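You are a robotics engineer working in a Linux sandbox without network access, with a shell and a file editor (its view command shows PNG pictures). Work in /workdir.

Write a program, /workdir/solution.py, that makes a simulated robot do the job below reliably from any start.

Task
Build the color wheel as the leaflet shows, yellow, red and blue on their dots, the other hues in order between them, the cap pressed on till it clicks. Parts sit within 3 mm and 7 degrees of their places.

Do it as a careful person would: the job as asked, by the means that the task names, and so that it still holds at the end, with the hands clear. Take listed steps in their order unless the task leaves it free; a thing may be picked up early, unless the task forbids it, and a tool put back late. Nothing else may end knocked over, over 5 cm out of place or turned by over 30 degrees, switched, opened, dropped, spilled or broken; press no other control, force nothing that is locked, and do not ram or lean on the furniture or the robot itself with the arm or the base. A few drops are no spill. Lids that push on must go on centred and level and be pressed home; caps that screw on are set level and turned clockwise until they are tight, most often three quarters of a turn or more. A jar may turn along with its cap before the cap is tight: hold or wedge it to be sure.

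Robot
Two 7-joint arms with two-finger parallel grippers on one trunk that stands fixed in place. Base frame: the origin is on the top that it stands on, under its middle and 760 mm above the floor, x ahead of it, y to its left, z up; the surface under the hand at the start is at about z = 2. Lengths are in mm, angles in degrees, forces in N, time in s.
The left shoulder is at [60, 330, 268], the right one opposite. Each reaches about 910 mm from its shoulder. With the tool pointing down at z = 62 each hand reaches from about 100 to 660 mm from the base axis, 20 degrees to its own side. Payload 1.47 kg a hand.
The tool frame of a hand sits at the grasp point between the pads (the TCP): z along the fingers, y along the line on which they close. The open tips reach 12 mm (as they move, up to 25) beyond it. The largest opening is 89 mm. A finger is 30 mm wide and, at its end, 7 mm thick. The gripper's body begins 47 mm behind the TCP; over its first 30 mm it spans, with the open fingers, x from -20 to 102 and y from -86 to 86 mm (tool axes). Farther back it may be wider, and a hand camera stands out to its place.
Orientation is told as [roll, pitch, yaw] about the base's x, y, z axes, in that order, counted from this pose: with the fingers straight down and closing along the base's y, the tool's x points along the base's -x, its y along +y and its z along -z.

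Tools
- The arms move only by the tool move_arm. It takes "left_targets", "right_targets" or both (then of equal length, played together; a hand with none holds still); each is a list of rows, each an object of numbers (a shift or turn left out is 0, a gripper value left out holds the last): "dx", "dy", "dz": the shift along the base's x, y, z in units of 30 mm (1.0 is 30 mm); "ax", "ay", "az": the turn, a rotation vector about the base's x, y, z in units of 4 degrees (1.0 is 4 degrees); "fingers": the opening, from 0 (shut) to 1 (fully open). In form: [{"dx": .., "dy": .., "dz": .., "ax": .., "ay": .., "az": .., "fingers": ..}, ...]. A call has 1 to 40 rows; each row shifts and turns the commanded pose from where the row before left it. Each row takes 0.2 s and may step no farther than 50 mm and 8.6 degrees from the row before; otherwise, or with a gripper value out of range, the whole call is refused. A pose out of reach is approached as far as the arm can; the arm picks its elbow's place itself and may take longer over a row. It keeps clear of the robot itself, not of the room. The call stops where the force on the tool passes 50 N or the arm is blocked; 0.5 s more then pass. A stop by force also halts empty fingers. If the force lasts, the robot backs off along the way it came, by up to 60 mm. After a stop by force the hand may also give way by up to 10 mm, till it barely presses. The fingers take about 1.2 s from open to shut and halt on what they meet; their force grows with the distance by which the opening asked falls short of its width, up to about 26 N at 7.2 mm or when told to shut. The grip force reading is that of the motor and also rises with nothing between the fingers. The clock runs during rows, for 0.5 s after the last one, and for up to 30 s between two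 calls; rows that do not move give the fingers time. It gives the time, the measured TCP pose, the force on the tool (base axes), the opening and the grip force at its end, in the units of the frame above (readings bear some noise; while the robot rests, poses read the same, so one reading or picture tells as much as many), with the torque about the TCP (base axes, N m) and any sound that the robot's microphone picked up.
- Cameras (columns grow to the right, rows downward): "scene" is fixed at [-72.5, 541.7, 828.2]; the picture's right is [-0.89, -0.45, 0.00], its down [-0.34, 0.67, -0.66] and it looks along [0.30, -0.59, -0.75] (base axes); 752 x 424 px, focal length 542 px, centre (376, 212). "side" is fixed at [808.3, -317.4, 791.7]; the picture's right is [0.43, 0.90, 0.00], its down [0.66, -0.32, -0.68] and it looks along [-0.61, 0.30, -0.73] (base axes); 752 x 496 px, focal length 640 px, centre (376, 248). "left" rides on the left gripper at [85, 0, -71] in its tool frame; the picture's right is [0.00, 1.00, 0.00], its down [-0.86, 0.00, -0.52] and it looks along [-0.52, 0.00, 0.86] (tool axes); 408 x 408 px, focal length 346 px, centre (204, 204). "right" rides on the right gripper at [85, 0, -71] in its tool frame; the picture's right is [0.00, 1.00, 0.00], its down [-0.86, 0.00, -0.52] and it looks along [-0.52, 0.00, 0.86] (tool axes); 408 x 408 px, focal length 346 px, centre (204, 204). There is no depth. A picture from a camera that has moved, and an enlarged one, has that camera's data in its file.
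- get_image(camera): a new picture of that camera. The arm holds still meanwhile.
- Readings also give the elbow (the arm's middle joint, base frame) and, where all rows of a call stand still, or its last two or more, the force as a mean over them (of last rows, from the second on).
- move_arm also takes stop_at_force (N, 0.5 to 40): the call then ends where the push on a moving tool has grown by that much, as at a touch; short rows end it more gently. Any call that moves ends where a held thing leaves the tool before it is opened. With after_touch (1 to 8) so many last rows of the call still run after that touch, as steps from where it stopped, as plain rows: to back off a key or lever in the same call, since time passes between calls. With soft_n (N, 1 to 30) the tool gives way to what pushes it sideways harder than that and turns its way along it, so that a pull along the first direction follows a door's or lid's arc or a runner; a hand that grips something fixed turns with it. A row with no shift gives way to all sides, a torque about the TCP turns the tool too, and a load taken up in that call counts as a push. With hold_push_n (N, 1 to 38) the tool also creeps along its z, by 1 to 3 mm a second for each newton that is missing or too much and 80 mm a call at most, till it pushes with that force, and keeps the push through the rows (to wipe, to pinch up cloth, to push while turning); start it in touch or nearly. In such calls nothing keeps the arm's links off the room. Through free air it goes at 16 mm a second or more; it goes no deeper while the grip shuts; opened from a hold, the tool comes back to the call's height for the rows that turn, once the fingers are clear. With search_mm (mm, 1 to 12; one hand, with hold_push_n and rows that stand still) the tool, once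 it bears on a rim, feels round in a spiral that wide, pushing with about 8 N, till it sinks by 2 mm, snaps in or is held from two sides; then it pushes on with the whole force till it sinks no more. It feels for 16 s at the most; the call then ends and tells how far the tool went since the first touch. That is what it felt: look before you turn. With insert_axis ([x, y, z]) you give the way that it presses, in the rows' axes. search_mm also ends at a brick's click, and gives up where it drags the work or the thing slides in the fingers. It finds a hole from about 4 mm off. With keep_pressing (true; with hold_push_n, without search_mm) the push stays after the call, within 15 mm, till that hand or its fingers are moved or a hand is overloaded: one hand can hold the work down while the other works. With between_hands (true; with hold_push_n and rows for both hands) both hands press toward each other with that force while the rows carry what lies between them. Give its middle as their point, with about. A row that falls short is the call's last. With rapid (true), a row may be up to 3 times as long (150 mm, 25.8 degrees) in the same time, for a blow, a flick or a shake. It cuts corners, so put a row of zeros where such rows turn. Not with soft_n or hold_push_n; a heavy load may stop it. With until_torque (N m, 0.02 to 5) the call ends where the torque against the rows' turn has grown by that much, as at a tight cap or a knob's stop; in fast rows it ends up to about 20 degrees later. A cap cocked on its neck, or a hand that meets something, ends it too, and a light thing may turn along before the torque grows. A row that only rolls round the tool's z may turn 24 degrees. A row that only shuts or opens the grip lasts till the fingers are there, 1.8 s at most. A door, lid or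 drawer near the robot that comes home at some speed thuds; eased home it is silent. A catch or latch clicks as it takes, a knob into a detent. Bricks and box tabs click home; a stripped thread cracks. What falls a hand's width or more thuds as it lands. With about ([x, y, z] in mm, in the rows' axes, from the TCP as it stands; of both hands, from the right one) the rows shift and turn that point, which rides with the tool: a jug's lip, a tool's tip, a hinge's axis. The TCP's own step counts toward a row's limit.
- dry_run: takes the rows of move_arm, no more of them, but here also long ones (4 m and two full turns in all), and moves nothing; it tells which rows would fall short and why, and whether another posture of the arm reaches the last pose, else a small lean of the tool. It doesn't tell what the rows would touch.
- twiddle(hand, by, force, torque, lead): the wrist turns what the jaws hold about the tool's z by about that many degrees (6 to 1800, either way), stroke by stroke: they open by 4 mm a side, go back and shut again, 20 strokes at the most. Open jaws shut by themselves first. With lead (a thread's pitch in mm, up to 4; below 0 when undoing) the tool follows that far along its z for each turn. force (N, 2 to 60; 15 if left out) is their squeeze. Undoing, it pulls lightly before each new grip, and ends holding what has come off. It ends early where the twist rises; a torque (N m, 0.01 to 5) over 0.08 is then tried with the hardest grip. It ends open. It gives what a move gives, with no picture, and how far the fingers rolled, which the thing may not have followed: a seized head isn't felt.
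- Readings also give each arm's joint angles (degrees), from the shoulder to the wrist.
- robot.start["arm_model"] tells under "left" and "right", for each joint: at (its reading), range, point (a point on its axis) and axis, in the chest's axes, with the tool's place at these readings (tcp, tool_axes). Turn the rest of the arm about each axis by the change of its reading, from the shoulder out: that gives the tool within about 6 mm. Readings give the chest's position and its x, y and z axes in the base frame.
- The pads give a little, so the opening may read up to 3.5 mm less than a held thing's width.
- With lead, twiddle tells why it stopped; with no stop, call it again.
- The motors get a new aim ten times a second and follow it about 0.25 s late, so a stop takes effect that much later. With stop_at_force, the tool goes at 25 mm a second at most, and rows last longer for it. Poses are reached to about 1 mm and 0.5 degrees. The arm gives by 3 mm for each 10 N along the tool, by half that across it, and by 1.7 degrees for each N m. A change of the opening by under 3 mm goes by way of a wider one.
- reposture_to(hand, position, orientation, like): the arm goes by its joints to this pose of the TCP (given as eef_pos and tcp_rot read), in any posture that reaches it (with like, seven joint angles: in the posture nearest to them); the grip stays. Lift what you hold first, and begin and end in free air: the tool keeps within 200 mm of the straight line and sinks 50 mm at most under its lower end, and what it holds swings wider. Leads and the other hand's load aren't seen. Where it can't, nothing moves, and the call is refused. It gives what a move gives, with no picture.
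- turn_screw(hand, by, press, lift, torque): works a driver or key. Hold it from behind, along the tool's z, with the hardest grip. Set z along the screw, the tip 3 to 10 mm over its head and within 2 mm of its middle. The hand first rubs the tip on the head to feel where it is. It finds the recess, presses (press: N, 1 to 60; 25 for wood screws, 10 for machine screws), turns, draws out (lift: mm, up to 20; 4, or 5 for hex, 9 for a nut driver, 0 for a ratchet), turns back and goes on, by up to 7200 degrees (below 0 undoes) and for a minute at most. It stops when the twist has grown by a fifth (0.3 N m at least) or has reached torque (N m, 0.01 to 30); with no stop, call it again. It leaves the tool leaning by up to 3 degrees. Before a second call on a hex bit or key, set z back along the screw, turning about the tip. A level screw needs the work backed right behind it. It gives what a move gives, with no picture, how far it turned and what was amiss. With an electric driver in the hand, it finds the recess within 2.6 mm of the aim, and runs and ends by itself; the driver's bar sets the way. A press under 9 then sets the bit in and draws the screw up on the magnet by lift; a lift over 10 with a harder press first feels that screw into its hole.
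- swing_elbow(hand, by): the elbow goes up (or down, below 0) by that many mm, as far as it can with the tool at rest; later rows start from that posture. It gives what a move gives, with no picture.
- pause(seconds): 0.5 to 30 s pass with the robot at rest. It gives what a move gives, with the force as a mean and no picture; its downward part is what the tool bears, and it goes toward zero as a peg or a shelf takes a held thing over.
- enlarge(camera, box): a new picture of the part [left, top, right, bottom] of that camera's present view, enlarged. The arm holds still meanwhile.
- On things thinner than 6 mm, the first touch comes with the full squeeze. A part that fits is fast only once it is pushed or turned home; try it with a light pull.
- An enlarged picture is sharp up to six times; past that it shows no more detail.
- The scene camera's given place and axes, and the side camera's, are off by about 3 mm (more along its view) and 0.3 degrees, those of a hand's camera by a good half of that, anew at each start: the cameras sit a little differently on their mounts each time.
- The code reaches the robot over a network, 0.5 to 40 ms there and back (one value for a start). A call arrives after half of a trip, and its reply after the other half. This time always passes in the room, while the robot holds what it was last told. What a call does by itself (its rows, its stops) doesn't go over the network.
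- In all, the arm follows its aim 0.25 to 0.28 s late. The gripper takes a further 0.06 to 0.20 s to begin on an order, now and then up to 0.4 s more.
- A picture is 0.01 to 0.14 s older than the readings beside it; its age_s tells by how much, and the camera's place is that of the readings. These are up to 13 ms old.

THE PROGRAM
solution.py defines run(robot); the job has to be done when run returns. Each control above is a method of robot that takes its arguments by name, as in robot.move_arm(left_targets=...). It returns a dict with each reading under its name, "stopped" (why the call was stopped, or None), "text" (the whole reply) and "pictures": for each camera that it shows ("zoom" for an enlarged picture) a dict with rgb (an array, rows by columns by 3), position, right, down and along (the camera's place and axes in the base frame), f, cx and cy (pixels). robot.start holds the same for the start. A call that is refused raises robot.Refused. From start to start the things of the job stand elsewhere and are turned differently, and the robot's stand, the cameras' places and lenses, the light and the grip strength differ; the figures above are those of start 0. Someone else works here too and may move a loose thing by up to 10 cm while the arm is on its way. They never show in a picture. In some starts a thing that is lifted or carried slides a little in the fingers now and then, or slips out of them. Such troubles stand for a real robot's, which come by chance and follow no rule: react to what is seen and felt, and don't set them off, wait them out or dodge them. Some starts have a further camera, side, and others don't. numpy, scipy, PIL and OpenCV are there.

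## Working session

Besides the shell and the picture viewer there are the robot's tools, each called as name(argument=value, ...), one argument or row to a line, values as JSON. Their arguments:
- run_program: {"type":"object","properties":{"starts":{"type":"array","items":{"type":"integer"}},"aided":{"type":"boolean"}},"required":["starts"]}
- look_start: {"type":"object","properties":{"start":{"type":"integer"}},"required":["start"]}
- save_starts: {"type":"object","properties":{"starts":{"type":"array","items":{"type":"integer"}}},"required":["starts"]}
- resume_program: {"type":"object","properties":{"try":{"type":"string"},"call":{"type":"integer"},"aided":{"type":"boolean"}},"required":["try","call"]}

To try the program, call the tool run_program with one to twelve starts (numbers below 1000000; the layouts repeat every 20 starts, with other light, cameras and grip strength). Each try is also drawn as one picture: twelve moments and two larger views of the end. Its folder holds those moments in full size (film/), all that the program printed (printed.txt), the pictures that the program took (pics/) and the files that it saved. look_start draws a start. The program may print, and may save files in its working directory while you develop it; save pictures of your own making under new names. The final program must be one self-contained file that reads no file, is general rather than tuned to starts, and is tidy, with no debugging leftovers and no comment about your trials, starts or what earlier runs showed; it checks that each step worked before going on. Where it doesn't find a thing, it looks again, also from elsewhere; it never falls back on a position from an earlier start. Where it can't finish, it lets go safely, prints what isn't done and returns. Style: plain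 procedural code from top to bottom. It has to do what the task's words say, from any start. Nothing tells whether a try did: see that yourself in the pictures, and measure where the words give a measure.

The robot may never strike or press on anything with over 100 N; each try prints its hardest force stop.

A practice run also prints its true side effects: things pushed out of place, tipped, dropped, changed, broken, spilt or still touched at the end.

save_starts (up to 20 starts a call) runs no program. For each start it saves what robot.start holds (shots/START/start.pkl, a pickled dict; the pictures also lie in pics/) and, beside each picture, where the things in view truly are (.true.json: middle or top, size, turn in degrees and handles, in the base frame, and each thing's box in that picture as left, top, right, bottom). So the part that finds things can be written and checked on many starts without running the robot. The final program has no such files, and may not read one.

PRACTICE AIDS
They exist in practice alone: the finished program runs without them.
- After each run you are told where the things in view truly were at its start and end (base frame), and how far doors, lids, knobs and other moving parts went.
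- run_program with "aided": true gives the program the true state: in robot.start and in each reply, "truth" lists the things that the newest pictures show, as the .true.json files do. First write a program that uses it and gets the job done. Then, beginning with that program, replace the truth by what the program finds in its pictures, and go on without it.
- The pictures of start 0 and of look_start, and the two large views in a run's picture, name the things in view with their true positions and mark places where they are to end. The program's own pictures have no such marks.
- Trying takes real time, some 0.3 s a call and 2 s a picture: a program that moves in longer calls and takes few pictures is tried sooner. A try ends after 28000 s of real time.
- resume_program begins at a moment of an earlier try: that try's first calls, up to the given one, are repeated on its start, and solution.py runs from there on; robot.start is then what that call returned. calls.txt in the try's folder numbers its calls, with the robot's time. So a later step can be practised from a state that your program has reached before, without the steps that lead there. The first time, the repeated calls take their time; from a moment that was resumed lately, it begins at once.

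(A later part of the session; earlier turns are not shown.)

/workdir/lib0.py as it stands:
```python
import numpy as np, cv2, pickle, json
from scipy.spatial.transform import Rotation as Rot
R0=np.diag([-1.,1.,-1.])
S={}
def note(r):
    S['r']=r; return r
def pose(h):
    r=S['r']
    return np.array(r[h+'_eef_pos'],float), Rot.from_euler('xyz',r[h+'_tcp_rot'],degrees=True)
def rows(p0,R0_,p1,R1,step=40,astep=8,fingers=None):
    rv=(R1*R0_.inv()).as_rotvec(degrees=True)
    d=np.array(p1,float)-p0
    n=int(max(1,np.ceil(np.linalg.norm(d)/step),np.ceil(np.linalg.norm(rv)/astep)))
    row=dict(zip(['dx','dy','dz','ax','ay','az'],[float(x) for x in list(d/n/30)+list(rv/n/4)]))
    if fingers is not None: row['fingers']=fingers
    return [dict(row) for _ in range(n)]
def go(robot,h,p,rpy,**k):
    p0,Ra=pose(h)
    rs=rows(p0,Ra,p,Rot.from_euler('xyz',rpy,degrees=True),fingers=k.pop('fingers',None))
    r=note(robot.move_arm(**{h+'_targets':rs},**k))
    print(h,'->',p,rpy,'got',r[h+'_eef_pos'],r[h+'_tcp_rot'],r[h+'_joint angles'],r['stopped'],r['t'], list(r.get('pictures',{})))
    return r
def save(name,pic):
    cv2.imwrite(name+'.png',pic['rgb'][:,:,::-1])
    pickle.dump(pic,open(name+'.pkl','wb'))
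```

run_program(
  starts=[0],
)

```text
start 0: the program ran to its end; ended at 1 s after 7 calls; force stops 0; side effects: none; picture: runs/002_start0/film.png
truly, at the start (base frame, mm): color wheel base middle [222.0, -59.0, 34.0], turned 90.0 degrees; yellow tile middle [267.0, 165.0, 23.0], turned -90.0 degrees; amber tile middle [325.0, 110.0, 21.0], turned -98.0 degrees; orange tile middle [209.0, 220.0, 23.0], turned 90.0 degrees; vermilion tile middle [331.0, 318.0, 17.0], turned 115.0 degrees; red tile middle [190.0, 85.0, 23.0], turned -52.0 degrees; magenta tile middle [340.0, 219.0, 21.0], turned 173.0 degrees; violet tile middle [209.0, 275.0, 23.0], turned -90.0 degrees; indigo tile middle [267.0, 220.0, 21.0], turned -98.0 degrees; blue tile middle [325.0, 165.0, 23.0], turned 80.0 degrees; teal tile middle [209.0, 165.0, 21.0], turned -80.0 degrees; green tile middle [266.0, 73.0, 21.0], turned 126.0 degrees; lime tile middle [267.0, 275.0, 21.0], turned 80.0 degrees; yellow center piece middle [265.0, -313.0, 23.0], turned -90.0 degrees; red center piece middle [323.0, -313.0, 23.0], turned -90.0 degrees; blue center piece middle [202.0, -367.0, 23.0], turned 71.0 degrees
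truly, at the end (base frame, mm): color wheel base middle [222.0, -59.0, 34.0], turned 90.0 degrees; yellow tile middle [267.0, 165.0, 23.0], turned -90.0 degrees; amber tile middle [325.0, 110.0, 21.0], turned -98.0 degrees; orange tile middle [209.0, 220.0, 23.0], turned 90.0 degrees; vermilion tile middle [331.0, 318.0, 17.0], turned 115.0 degrees; red tile middle [190.0, 85.0, 23.0], turned -52.0 degrees; magenta tile middle [340.0, 219.0, 21.0], turned 173.0 degrees; violet tile middle [209.0, 275.0, 23.0], turned -90.0 degrees; indigo tile middle [267.0, 220.0, 21.0], turned -98.0 degrees; blue tile middle [325.0, 165.0, 23.0], turned 80.0 degrees; teal tile middle [209.0, 165.0, 21.0], turned -80.0 degrees; green tile middle [266.0, 73.0, 21.0], turned 126.0 degrees; lime tile middle [267.0, 275.0, 21.0], turned 80.0 degrees; yellow center piece middle [265.0, -313.0, 23.0], turned -90.0 degrees; red center piece middle [323.0, -313.0, 23.0], turned -90.0 degrees; blue center piece middle [202.0, -367.0, 23.0], turned 71.0 degrees
right -> [330, -130, 330] [0, -20, 0] got [330.6, -131.0, 330.1] [-0.1, -19.9, 0.0] [47.2, -40.6, -1.4, 139.9, -16.4, 67.5, -129.3] None 1.2 []
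t: 1.2
left_eef_pos: [381.6, 261.7, 304.6]
left_tcp_rot: [0.0, 0.0, 0.0]
left_contact_force: [-0.1, 0.8, -0.3]
left_ft_torque: [0.0, 0.01, -0.02]
left_width: 88.7
left_gripper_force: 0.0
left_joint angles: [69.3, -43.0, -40.9, 130.2, -26.7, 85.5, -140.8]
left_elbow: [31.3, 502.1, 506.4]
right_eef_pos: [330.6, -131.0, 330.1]
right_tcp_rot: [-0.1, -19.9, 0.0]
right_contact_force: [-0.1, 0.3, -0.5]
right_ft_torque: [-0.02, -0.02, 0.01]
right_width: 88.8
right_gripper_force: 0.1
right_joint angles: [47.2, -40.6, -1.4, 139.9, -16.4, 67.5, -129.3]
right_elbow: [-41.5, -440.4, 524.1]
right joints allow a turn about the tool's z of: [360.0, -90.0]
chest position: [-0.1, 0.1, 268.2]
chest axes: [[1.0, 0.0, 0.0], [0.0, 1.0, 0.0], [0.0, 0.0, 1.0]]
taken
2.00 times; it has an f, cx and cy of its own
{'position': array([ 226.5, -131.8,  367.8]), 'right': array([ 1.1e-03,  1.0e+00, -3.0e-04]), 'down': array([ 6.284e-01, -5.000e-04,  7.779e-01]), 'along': array([ 0.7779, -0.0011, -0.6284]), 'f': 691.1, 'cx': 408.0, 'cy': 208.0, 'age_s': 0.027} (408, 408, 3)
2.00 times; it has an f, cx and cy of its own
{'position': array([ 226.5, -131.7,  367.9]), 'right': array([ 1.2e-03,  1.0e+00, -2.0e-04]), 'down': array([ 6.283e-01, -7.000e-04,  7.779e-01]), 'along': array([ 0.7779, -0.0011, -0.6283]), 'f': 691.1, 'cx': 0.0, 'cy': 208.0, 'age_s': 0.047} (408, 408, 3)
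2.00 times; it has an f, cx and cy of its own
{'position': array([ 226.5, -131.7,  367.9]), 'right': array([0.0014, 1.    , 0.    ]), 'down': array([ 0.6282, -0.0009,  0.7781]), 'along': array([ 0.7781, -0.0012, -0.6282]), 'f': 691.1, 'cx': 408.0, 'cy': 408.0, 'age_s': 0.044} (408, 408, 3)
2.00 times; it has an f, cx and cy of its own
{'position': array([ 226.5, -131.7,  367.9]), 'right': array([0.0015, 1.    , 0.    ]), 'down': array([ 0.6281, -0.001 ,  0.7782]), 'along': array([ 0.7782, -0.0012, -0.6281]), 'f': 691.1, 'cx': 0.0, 'cy': 408.0, 'age_s': 0.02} (408, 408, 3)
2.00 times; it has an f, cx and cy of its own
{'position': array([ 226.4, -131.7,  368. ]), 'right': array([1.5e-03, 1.0e+00, 1.0e-04]), 'down': array([ 0.6278, -0.0011,  0.7784]), 'along': array([ 0.7784, -0.0012, -0.6278]), 'f': 691.1, 'cx': 204.0, 'cy': 208.0, 'age_s': 0.04} (408, 408, 3)
```

```bash
cd /workdir; ls -R runs/002_start0; cat runs/002_start0/calls.txt; python3 -c "
import cv2,numpy as np
d='runs/002_start0/'
import glob
f=lambda n: cv2.imread(glob.glob(d+'**/'+n+'.png',recursive=True)[0])[::-1,::-1]
m=np.vstack([np.hstack([f('leaf1'),f('leaf0'),f('leaf4')]),np.hstack([f('leaf3'),f('leaf2'),f('leaf')])])
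cv2.imwrite('v/a.png',cv2.resize(m,None,fx=1.3,fy=1.3,interpolation=cv2.INTER_CUBIC))"
```

```text
runs/002_start0:
calls.txt
film
film.png
leaf.pkl
leaf.png
leaf0.pkl
leaf0.png
leaf1.pkl
leaf1.png
leaf2.pkl
leaf2.png
leaf3.pkl
leaf3.png
leaf4.pkl
leaf4.png
pics
printed.txt
solution.py

runs/002_start0/film:
00_0s.png
01_0s.png
02_0s.png
03_0s.png
04_0s.png
05_0s.png
06_1s.png
07_1s.png
08_1s.png
09_1s.png
10_1s.png
11_1s.png

runs/002_start0/pics:
000_left.json
000_left.png
000_right.json
000_right.png
000_scene.json
000_scene.png
000_side.json
000_side.png
002_right.json
002_right.png
003_zoom.json
003_zoom.png
004_zoom.json
004_zoom.png
005_zoom.json
005_zoom.png
006_zoom.json
006_zoom.png
007_zoom.json
007_zoom.png
1 1.2 s move_arm
2 1.2 s get_image
3 1.2 s enlarge
4 1.3 s enlarge
5 1.3 s enlarge
6 1.3 s enlarge
7 1.3 s enlarge
```

View /workdir/v/a.png

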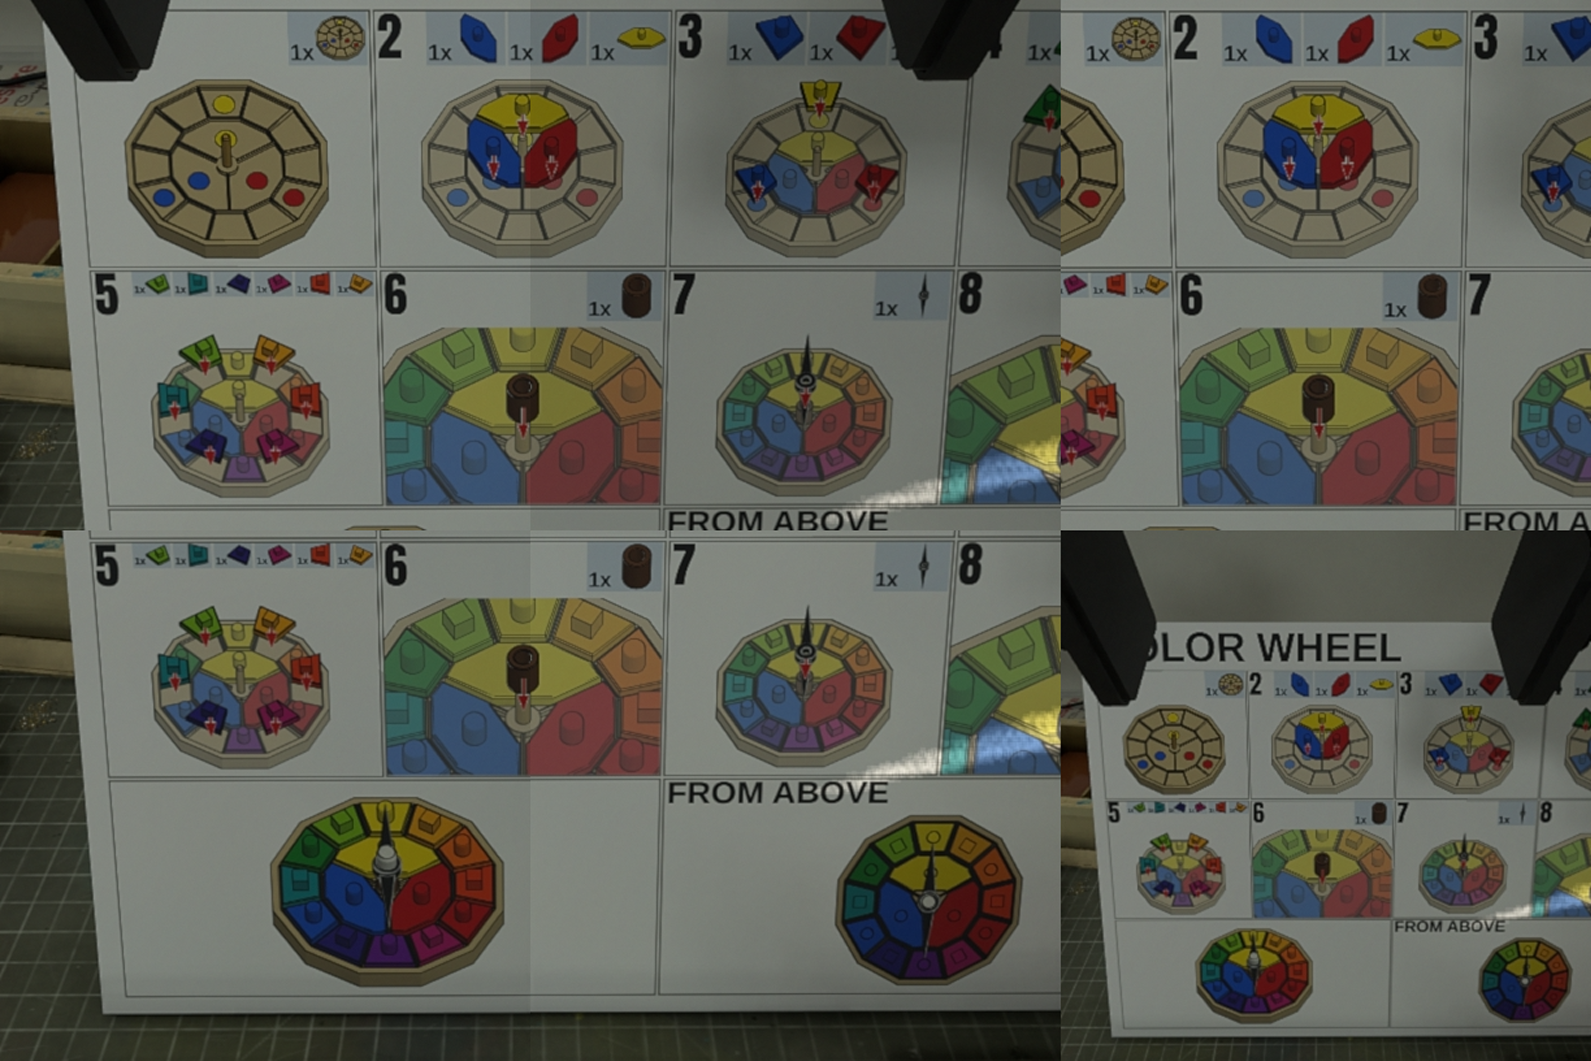

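```bash
cd /workdir; cat lib0.py > solution.py; cat >> solution.py <<'E'
def zoom(robot,h,P,half,name):
    pic=robot.get_image(camera=h)['pictures'][h]
    d=np.array(P)-pic['position']; z=d@pic['along']
    u=pic['cx']+pic['f']*d@pic['right']/z; v=pic['cy']+pic['f']*d@pic['down']/z
    u=np.clip(u,half,408-half); v=np.clip(v,half,408-half)
    r=robot.enlarge(camera=h,box=[int(u-half),int(v-half),int(u+half),int(v+half)]); save(name,r['pictures']['zoom'])
    print(name,r['text'],[ (t) for t in r.get('truth',{}).get('things',[])] if isinstance(r.get('truth'),dict) else r.get('truth'))
def run(robot):
    note(robot.start)
    print(robot.start.get('truth'))
    r=go(robot,'right',[330,-250,330],[0,-20,0])
    r=robot.get_image(camera='right'); save('leaf',r['pictures']['right'])
    for i,b in enumerate([[70,110,170,210],[170,110,270,210],[70,0,190,120],[170,0,290,120],[70,190,190,310],[270,0,390,120]]):
        r=robot.enlarge(camera='right',box=b); save('leaf%d'%i,r['pictures']['zoom'])
    r=go(robot,'right',[265,-370,200],[0,31,0])
    r=robot.get_image(camera='right'); save('tray',r['pictures']['right']); print(r['truth'])
    r=go(robot,'right',[280,-400,110],[0,0,0])
    r=robot.get_image(camera='right'); save('tray2',r['pictures']['right']); print(r['truth'])
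    r=go(robot,'right',[230,-200,200],[0,0,0])
    r=go(robot,'right',[170,-59,180],[0,31,0])
    r=robot.get_image(camera='right'); save('base',r['pictures']['right']); print(r['truth'])
    r=go(robot,'right',[222,-59,140],[0,0,0])
    r=robot.get_image(camera='right'); save('base2',r['pictures']['right'])
    r=go(robot,'left',[220,200,200],[0,31,0])
    r=robot.get_image(camera='left'); save('tiles',r['pictures']['left'])
    
E
```

```text
(no output)
```

run_program(
  starts=[0],
  aided=true,
)

```text
start 0: the program ran to its end; ended at 11 s after 19 calls; force stops 0; side effects: none; picture: runs/003_start0/film.png
truly, at the start (base frame, mm): color wheel base middle [222.0, -59.0, 34.0], turned 90.0 degrees; yellow tile middle [267.0, 165.0, 23.0], turned -90.0 degrees; amber tile middle [325.0, 110.0, 21.0], turned -98.0 degrees; orange tile middle [209.0, 220.0, 23.0], turned 90.0 degrees; vermilion tile middle [331.0, 318.0, 17.0], turned 115.0 degrees; red tile middle [190.0, 85.0, 23.0], turned -52.0 degrees; magenta tile middle [340.0, 219.0, 21.0], turned 173.0 degrees; violet tile middle [209.0, 275.0, 23.0], turned -90.0 degrees; indigo tile middle [267.0, 220.0, 21.0], turned -98.0 degrees; blue tile middle [325.0, 165.0, 23.0], turned 80.0 degrees; teal tile middle [209.0, 165.0, 21.0], turned -80.0 degrees; green tile middle [266.0, 73.0, 21.0], turned 126.0 degrees; lime tile middle [267.0, 275.0, 21.0], turned 80.0 degrees; yellow center piece middle [265.0, -313.0, 23.0], turned -90.0 degrees; red center piece middle [323.0, -313.0, 23.0], turned -90.0 degrees; blue center piece middle [202.0, -367.0, 23.0], turned 71.0 degrees
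truly, at the end (base frame, mm): color wheel base middle [222.0, -59.0, 34.0], turned 90.0 degrees; yellow tile middle [267.0, 165.0, 23.0], turned -90.0 degrees; amber tile middle [325.0, 110.0, 21.0], turned -98.0 degrees; orange tile middle [209.0, 220.0, 23.0], turned 90.0 degrees; vermilion tile middle [331.0, 318.0, 17.0], turned 115.0 degrees; red tile middle [190.0, 85.0, 23.0], turned -52.0 degrees; magenta tile middle [340.0, 219.0, 21.0], turned 173.0 degrees; violet tile middle [209.0, 275.0, 23.0], turned -90.0 degrees; indigo tile middle [267.0, 220.0, 21.0], turned -98.0 degrees; blue tile middle [325.0, 165.0, 23.0], turned 80.0 degrees; teal tile middle [209.0, 165.0, 21.0], turned -80.0 degrees; green tile middle [266.0, 73.0, 21.0], turned 126.0 degrees; lime tile middle [267.0, 275.0, 21.0], turned 80.0 degrees; yellow center piece middle [265.0, -313.0, 23.0], turned -90.0 degrees; red center piece middle [323.0, -313.0, 23.0], turned -90.0 degrees; blue center piece middle [202.0, -367.0, 23.0], turned 71.0 degrees
{'name': 'color wheel base', 'centre': [222.0, -59.0, 34.0], 'size': [179.0, 179.0, 65.0], 'yaw': 90.0, 'tilt': 1, 'foot_top_z': [-1.0, 68.0]}, {'name': 'yellow tile', 'centre': [267.0, 165.0, 23.0], 'size': [40.0, 30.0, 25.0], 'yaw': -90.0, 'tilt': 0, 'foot_top_z': [10.0, 35.0]}, {'name': 'amber tile', 'centre': [325.0, 110.0, 21.0], 'size': [40.0, 30.0, 22.0], 'yaw': -98.0, 'tilt': 0, 'foot_top_z': [10.0, 32.0]}, {'name': 'orange tile', 'centre': [209.0, 220.0, 23.0], 'size': [40.0, 30.0, 25.0], 'yaw': 90.0, 'tilt': 0, 'foot_top_z': [10.0, 35.0]}, {'name': 'vermilion tile', 'centre': [331.0, 318.0, 17.0], 'size': [40.0, 30.0, 22.0], 'yaw': 115.0, 'tilt': 24, 'foot_top_z': [-3.0, 37.0]}, {'name': 'red tile', 'centre': [190.0, 85.0, 23.0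], 'size': [40.0, 30.0, 25.0], 'yaw': -52.0, 'tilt': 0, 'foot_top_z': [10.0, 35.0]}, {'name': 'magenta tile', 'centre': [340.0, 219.0, 21.0], 'size': [40.0, 30.0, 22.0], 'yaw': 173.0, 'tilt': 0, 'foot_top_z': [10.0, 32.0]}, {'name': 'violet tile', 'centre': [209.0, 275.0, 23.0], 'size': [40.0, 30.0, 25.0], 'yaw': -90.0, 'tilt': 0, 'foot_top_z': [10.0, 35.0]}, {'name': 'indigo tile', 'centre': [267.0, 220.0, 21.0], 'size': [40.0, 30.0, 22.0], 'yaw': -98.0, 'tilt': 0, 'foot_top_z': [10.0, 32.0]}, {'name': 'blue tile', 'centre': [325.0, 165.0, 23.0], 'size': [40.0, 30.0, 25.0], 'yaw': 80.0, 'tilt': 0, 'foot_top_z': [10.0, 35.0]}, {'name': 'teal tile', 'centre': [209.0, 165.0, 21.0], 'size': [40.0, 30.0, 22.0], 'yaw': -80.0, 'tilt': 0, 'foot_top_z': [10.0, 32.0]}, {'name': 'green tile', 'centre': [266.0, 73.0, 21.0], 'size': [40.0, 30.0, 25.0], 'yaw': 126.0, 'tilt': 16, 'foot_top_z': [2.0, 40.0]}, {'name': 'lime tile', 'centre': [267.0, 275.0, 21.0], 'size': [40.0, 30.0, 22.0], 'yaw': 80.0, 'tilt': 0, 'foot_top_z': [10.0, 32.0]}, {'name': 'yellow center piece', 'centre': [265.0, -313.0, 23.0], 'size': [82.0, 37.0, 25.0], 'yaw': -90.0, 'tilt': 0, 'foot_top_z': [10.0, 35.0]}, {'name': 'red center piece', 'centre': [323.0, -313.0, 23.0], 'size': [82.0, 37.0, 25.0], 'yaw': -90.0, 'tilt': 0, 'foot_top_z': [10.0, 35.0]}, {'name': 'blue center piece', 'centre': [202.0, -367.0, 23.0], 'size': [82.0, 37.0, 25.0], 'yaw': 71.0, 'tilt': 0, 'foot_top_z': [10.0, 35.0]}]
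right -> [222, -59, 140] [0, 0, 0] got [221.2, -58.2, 139.8] [0.3, 0.2, 0.0] [62.8, -23.3, -3.7, 155.2, -1.5, 47.8, -119.6] None 9.6 []
left -> [220, 200, 200] [0, 31, 0] got [220.1, 200.0, 198.3] [0.0, 31.1, -0.1] [75.6, -39.6, -45.5, 147.6, -6.3, 86.8, -135.1] None 11.3 []
```

```bash
cd /workdir; cat > mont.py <<'E'
import sys,cv2,numpy as np
# mont.py out cols scale flip files...
out,cols,sc,flip=sys.argv[1],int(sys.argv[2]),float(sys.argv[3]),int(sys.argv[4])
ims=[]
for f in sys.argv[5:]:
    im=cv2.imread(f)
    if flip&1: im=im[::-1,::-1]
    if flip&2: im=(255*(im/255.)**0.7).astype(np.uint8)
    im=cv2.resize(im,None,fx=sc,fy=sc,interpolation=cv2.INTER_CUBIC if sc>1 else cv2.INTER_AREA)
    cv2.putText(im,f.split('/')[-1][:-4],(4,14),0,.45,(0,255,255),1)
    ims.append(im)
H=max(i.shape[0] for i in ims);W=max(i.shape[1] for i in ims)
n=-(-len(ims)//cols)
m=np.zeros((n*H,cols*W,3),np.uint8)
for k,i in enumerate(ims): m[k//cols*H:k//cols*H+i.shape[0],k%cols*W:k%cols*W+i.shape[1]]=i
cv2.imwrite(out,m)
E
d=runs/003_start0; python3 mont.py v/a.png 3 1.25 3 $d/leaf[0-5].png; python3 mont.py v/b.png 3 1.3 3 $d/{tray,tray2,base,base2,tiles}.png; grep -o "'name': '[a-z ]*'" $d/printed.txt | sort | uniq -c; grep -- '->' $d/printed.txt
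```

```text
      4 'name': 'amber tile'
      4 'name': 'blue center piece'
      4 'name': 'blue tile'
      4 'name': 'color wheel base'
      4 'name': 'green tile'
      4 'name': 'indigo tile'
      4 'name': 'lime tile'
      4 'name': 'magenta tile'
      4 'name': 'orange tile'
      4 'name': 'red center piece'
      4 'name': 'red tile'
      4 'name': 'teal tile'
      4 'name': 'vermilion tile'
      4 'name': 'violet tile'
      4 'name': 'yellow center piece'
      4 'name': 'yellow tile'
right -> [330, -250, 330] [0, -20, 0] got [329.9, -250.0, 330.1] [0.0, -20.2, 0.2] [40.1, -57.9, -10.7, 148.1, -20.8, 72.8, -143.9] None 1.7 []
right -> [265, -370, 200] [0, 31, 0] got [264.9, -370.0, 200.2] [-0.2, 31.3, -0.3] [41.0, -31.3, -42.7, 142.5, -16.2, 94.1, -167.7] None 3.8 []
right -> [280, -400, 110] [0, 0, 0] got [280.5, -399.6, 111.0] [0.0, 0.0, 0.3] [23.7, -55.0, -47.3, 169.4, -42.7, 62.5, -165.4] None 5.2 []
right -> [230, -200, 200] [0, 0, 0] got [227.2, -199.1, 197.8] [-0.4, -0.4, -0.3] [50.2, -56.9, -9.9, 163.6, -9.3, 73.0, -132.2] None 6.9 []
right -> [170, -59, 180] [0, 31, 0] got [173.5, -59.8, 180.4] [0.2, 31.2, 0.1] [67.2, -16.5, -17.0, 142.6, 20.1, 74.3, -137.5] None 8.2 []
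right -> [222, -59, 140] [0, 0, 0] got [221.2, -58.2, 139.8] [0.3, 0.2, 0.0] [62.8, -23.3, -3.7, 155.2, -1.5, 47.8, -119.6] None 9.6 []
left -> [220, 200, 200] [0, 31, 0] got [220.1, 200.0, 198.3] [0.0, 31.1, -0.1] [75.6, -39.6, -45.5, 147.6, -6.3, 86.8, -135.1] None 11.3 []
```

View /workdir/v/a.png

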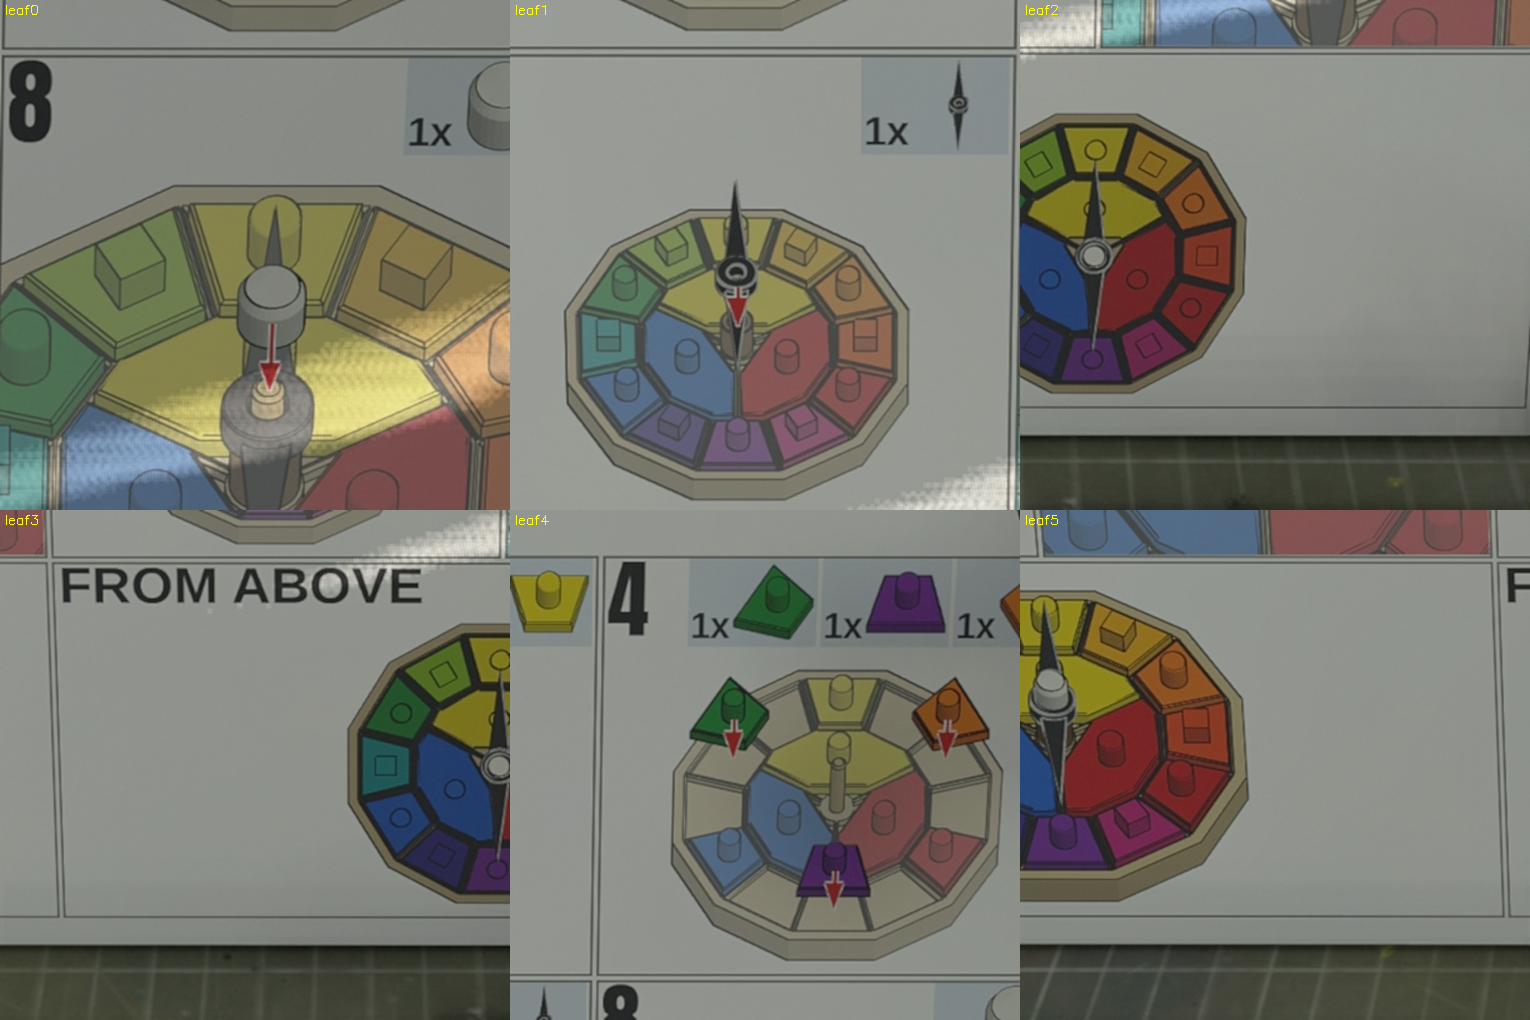

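View /workdir/v/b.png

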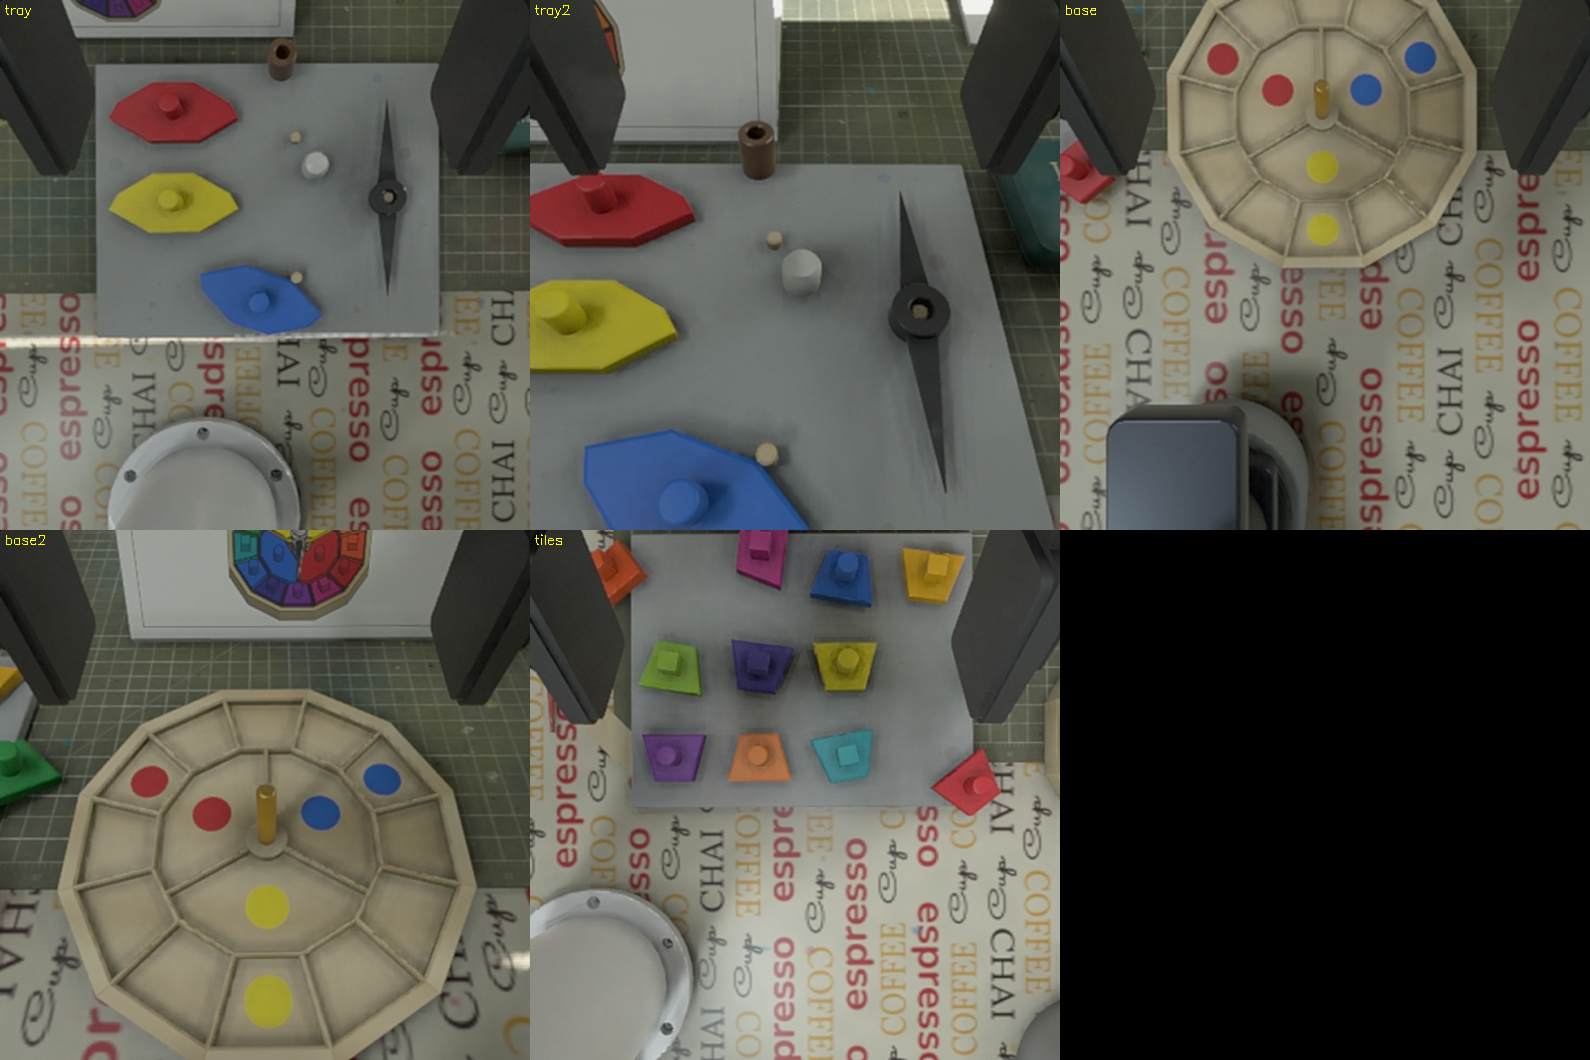

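```bash
cd /workdir; python3 - <<E
import json,glob,numpy as np
for s in range(20):
    T={}
    for f in glob.glob(f'shots/{s}/pics/*.true.json'):
        for t in json.load(open(f))['things']: T[t['name']]=t
    b=T['color wheel base']
    ti=np.array([t['centre'] for n,t in T.items() if 'tile' in n]); ce=np.array([t['centre'] for n,t in T.items() if 'center' in n])
    print(s,len(T),b['centre'],b['yaw'],b['tilt'],'tiles',ti.min(0)[:2],ti.max(0)[:2],'ce',ce.min(0)[:2],ce.max(0)[:2],[(n.split()[0]+('C' if 'cent' in n else ''),t['tilt']) for n,t in T.items() if t['tilt']>1],[n for n in T if 'tile' not in n and 'center' not in n and 'base' not in n])
E
python3 -c "
import cv2,pickle,numpy as np
ims=[]
for s in range(8,20):
    im=pickle.load(open(f'shots/{s}/start.pkl','rb'))['pictures']['scene']['rgb'][:,:,::-1].copy()
    cv2.putText(im,str(s),(10,30),0,1,(0,255,255),2); ims.append(cv2.resize(im,None,fx=.75,fy=.75,interpolation=cv2.INTER_AREA))
cv2.imwrite('v/a.png',np.vstack([np.hstack(ims[k:k+3]) for k in range(0,12,3)]))"
```

```text
0 16 [222.0, -59.0, 34.0] 90.0 1 tiles [190.  73.] [340. 318.] ce [ 202. -367.] [ 323. -313.] [('vermilion', 24), ('green', 16)] []
1 16 [220.0, -19.0, 34.0] 102.0 1 tiles [198. 183.] [336. 416.] ce [ 170. -232.] [ 323. -213.] [('vermilion', 20), ('violet', 19), ('blueC', 17)] []
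2 16 [225.0, 35.0, 34.0] 179.0 1 tiles [209. 171.] [356. 375.] ce [ 181. -255.] [ 315. -147.] [('amber', 24), ('yellowC', 9)] []
3 16 [267.0, 60.0, 35.0] -90.0 0 tiles [163. 223.] [337. 456.] ce [ 207. -163.] [ 323. -163.] [('red', 22)] []
4 16 [266.0, -88.0, 35.0] -92.0 0 tiles [209.  72.] [329. 314.] ce [ 191. -354.] [ 320. -284.] [('red', 18), ('lime', 27)] []
5 16 [229.0, 39.0, 34.0] 171.0 1 tiles [207. 173.] [333. 375.] ce [ 179. -213.] [ 323. -197.] [('red', 25)] []
6 16 [230.0, 4.0, 34.0] -169.0 1 tiles [164. 210.] [341. 413.] ce [ 170. -213.] [ 323. -207.] [('vermilion', 26), ('violet', 39), ('blueC', 28)] []
7 16 [243.0, -23.0, 35.0] -80.0 0 tiles [165. 190.] [325. 397.] ce [ 182. -213.] [ 323. -207.] [('orange', 28), ('red', 28)] []
8 16 [263.0, -17.0, 35.0] 3.0 0 tiles [179. 186.] [341. 391.] ce [ 207. -213.] [ 326. -170.] [] []
9 16 [240.0, -69.0, 34.0] -179.0 1 tiles [209.  95.] [333. 294.] ce [ 179. -294.] [ 322. -274.] [] []
10 16 [267.0, -90.0, 35.0] -90.0 0 tiles [169.  96.] [325. 275.] ce [ 178. -313.] [ 323. -266.] [('red', 24)] []
11 16 [235.0, -33.0, 35.0] -106.0 0 tiles [180. 119.] [335. 366.] ce [ 173. -268.] [ 317. -242.] [('vermilion', 24), ('red', 20), ('violet', 29)] []
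12 16 [267.0, 2.0, 35.0] -90.0 0 tiles [165. 210.] [325. 377.] ce [ 207. -213.] [ 325. -148.] [('violet', 23), ('redC', 9)] []
13 16 [222.0, 22.0, 34.0] 97.0 1 tiles [179. 186.] [334. 414.] ce [ 167. -200.] [ 320. -198.] [('violet', 29), ('blueC', 29)] []
14 16 [220.0, -60.0, 34.0] 70.0 1 tiles [162. 110.] [325. 316.] ce [ 169. -304.] [ 328. -240.] [('violet', 28), ('lime', 27), ('redC', 8), ('blueC', 17)] []
15 16 [267.0, 60.0, 35.0] -90.0 0 tiles [183. 219.] [339. 461.] ce [ 207. -163.] [303. -80.] [('red', 25), ('lime', 23)] []
16 16 [233.0, -7.0, 35.0] 162.0 0 tiles [209. 195.] [338. 383.] ce [ 165. -213.] [ 323. -183.] [('blueC', 17)] []
17 16 [268.0, -194.0, 35.0] -89.0 0 tiles [162. -35.] [363. 192.] ce [ 207. -435.] [ 316. -346.] [('amber', 24), ('red', 24), ('violet', 28), ('green', 21), ('yellowC', 9)] []
18 16 [222.0, -6.0, 34.0] 158.0 1 tiles [167. 181.] [325. 416.] ce [ 207. -213.] [ 323. -213.] [('violet', 39), ('teal', 32)] []
19 16 [234.0, -73.0, 34.0] 87.0 1 tiles [165.  90.] [328. 293.] ce [ 210. -309.] [ 326. -309.] [('orange', 23)] []
```

View /workdir/v/a.png

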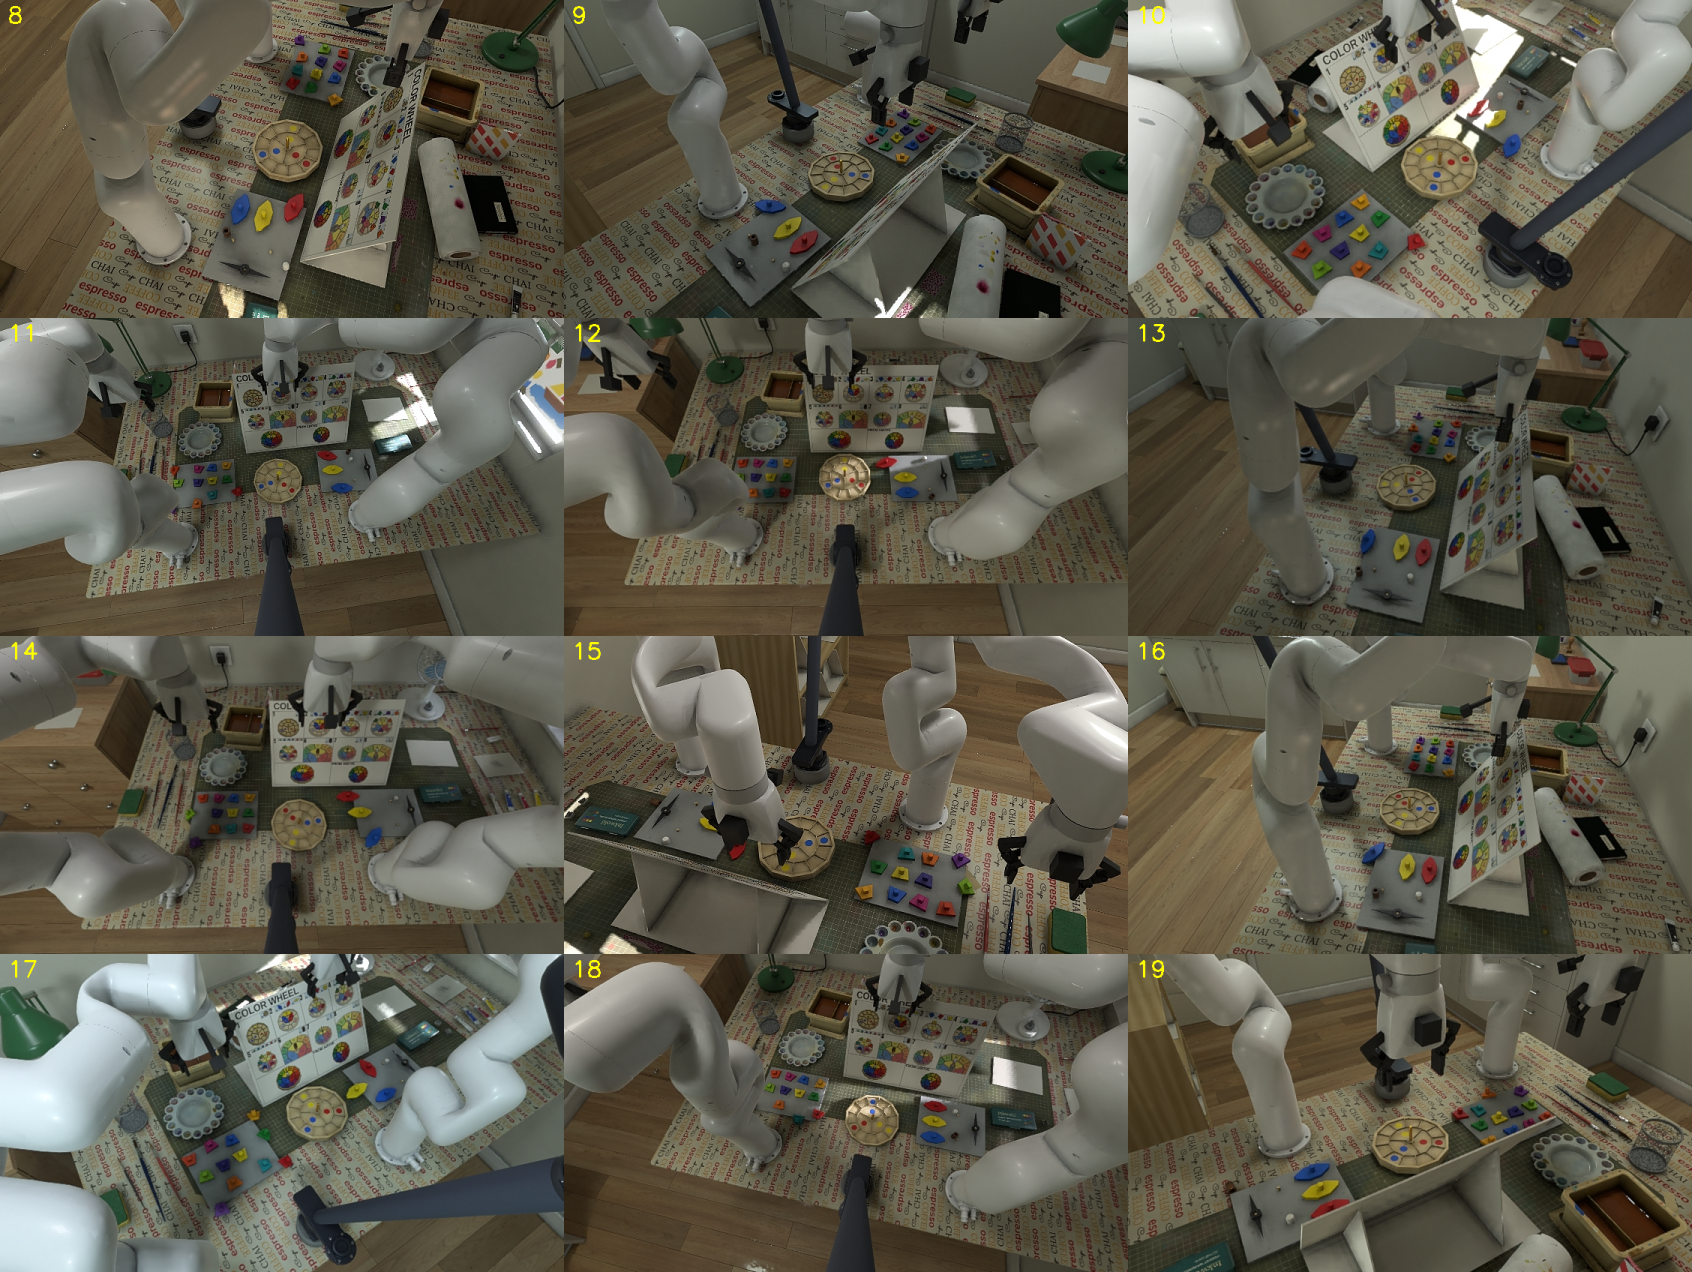

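```bash
cd /workdir; cat > lib0.py <<'E'
import numpy as np, cv2, pickle, json, time
from scipy.spatial.transform import Rotation as Rot
R0=np.diag([-1.,1.,-1.])
S={}
def note(r):
    if 'left_eef_pos' in r: S['r']=r
    return r
def pose(h):
    r=S['r']
    return np.array(r[h+'_eef_pos'],float), Rot.from_euler('xyz',r[h+'_tcp_rot'],degrees=True)
def rows(p0,R0_,p1,R1,step=40,astep=8,fingers=None):
    rv=(R1*R0_.inv()).as_rotvec(degrees=True)
    d=np.array(p1,float)-p0
    n=int(max(1,np.ceil(np.linalg.norm(d)/step),np.ceil(np.linalg.norm(rv)/astep)))
    row=dict(zip(['dx','dy','dz','ax','ay','az'],[float(x) for x in list(d/n/30)+list(rv/n/4)]))
    if fingers is not None: row['fingers']=fingers
    return [dict(row) for _ in range(n)]
def go(robot,h,p,rpy,still=2,**k):
    p0,Ra=pose(h)
    rs=rows(p0,Ra,p,Rot.from_euler('xyz',rpy,degrees=True),fingers=k.pop('fingers',None))+[{'dx':0}]*still
    r=note(robot.move_arm(**{h+'_targets':rs},**k))
    print(h,'->',np.round(p,1),rpy,'got',r[h+'_eef_pos'],r[h+'_tcp_rot'],r[h+'_joint angles'],r['stopped'],r['t'],r[h+'_width'],r[h+'_contact_force'])
    return r
def save(name,pic,h=None):
    pic=dict(pic)
    if h: pic['tcp']=S['r'][h+'_eef_pos']; pic['rot']=S['r'][h+'_tcp_rot']; pic['width']=S['r'][h+'_width']
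    cv2.imwrite(name+'.png',pic['rgb'][:,:,::-1])
    pickle.dump(pic,open(name+'.pkl','wb'))
def shot(robot,h,name):
    r=robot.get_image(camera=h); note(r); pic=r['pictures'][h]; save(name,pic,h); S['pic']=pic; return pic
def zoom(robot,h,P,half,name):
    pic=S['pic']
    d=np.array(P)-pic['position']; z=d@pic['along']
    u=pic['cx']+pic['f']*d@pic['right']/z; v=pic['cy']+pic['f']*d@pic['down']/z
    u=int(np.clip(u,half,408-half)); v=int(np.clip(v,half,408-half))
    r=robot.enlarge(camera=h,box=[u-half,v-half,u+half,v+half]); save(name,r['pictures']['zoom'],h)
def aim(robot,h,P,dist,pitch,yaw):
    """camera looks at P from dist"""
    R=(Rot.from_euler('xyz',[0,pitch,yaw],degrees=True)).as_matrix()@R0
    al=R@np.array([-.518,0,.8554]); c=np.array(P)-dist*al
    return go(robot,h,c-R@np.array([85,0,-71]),[0,pitch,yaw])
E
cat lib0.py > solution.py; cat >> solution.py <<'E'
def run(robot):
    note(robot.start)
    t0=time.time()
    r=robot.dry_run(right_targets=[{'dx':-4,'dz':-5},{'az':20},{'az':-40},{'az':-40},{'dx':-8,'dy':-10}]); print(r, time.time()-t0)
    r=go(robot,'right',[267,60,200],[0,0,0],still=0)
    for i in range(3):
        r=note(robot.move_arm(right_targets=[{'dx':0}])); print(r['right_eef_pos'],r['right_tcp_rot'],r['t'])
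    print(time.time()-t0)
    B=[267,60,15]
    for i,(d,pi,ya) in enumerate([(210,31,0),(190,0,0),(190,0,-45),(190,0,-90),(210,31,-90),(190,0,30),(190,-20,0)]):
        aim(robot,'right',B,d,pi,ya); shot(robot,'right','base%d'%i)
        if i in (0,1,6):
            zoom(robot,'right',[267,60,55],40,'pin%d'%i)
            zoom(robot,'right',[267,60,18],50,'hub%d'%i)
            zoom(robot,'right',[200,60,15],60,'near%d'%i)
            zoom(robot,'right',[334,60,15],60,'far%d'%i)
            zoom(robot,'right',[267,127,15],60,'lft%d'%i)
    print(time.time()-t0)
    go(robot,'right',[267,-100,150],[0,0,0])
    for i,(d,pi,ya) in enumerate([(180,31,0),(150,0,0),(150,0,-60),(170,-25,-90)]):
        aim(robot,'right',[265,-163,15],d,pi,ya); shot(robot,'right','cen%d'%i); zoom(robot,'right',[265,-163,18],110,'cenz%d'%i)
    for i,(d,pi,ya) in enumerate([(180,31,0),(150,0,-20),(150,0,-80),(170,-25,-90)]):
        aim(robot,'right',[265,-260,15],d,pi,ya); shot(robot,'right','sm%d'%i)
    go(robot,'right',[300,-300,200],[0,0,0])
    for i,(d,pi,ya) in enumerate([(180,31,0),(150,0,20),(150,0,90),(170,-25,90)]):
        aim(robot,'left',[267,345,15],d,pi,ya); shot(robot,'left','til%d'%i); zoom(robot,'left',[267,315,20],60,'tilY%d'%i); zoom(robot,'left',[267,370,20],60,'tilI%d'%i)
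    print(time.time()-t0)
E
```

```text
(no output)
```

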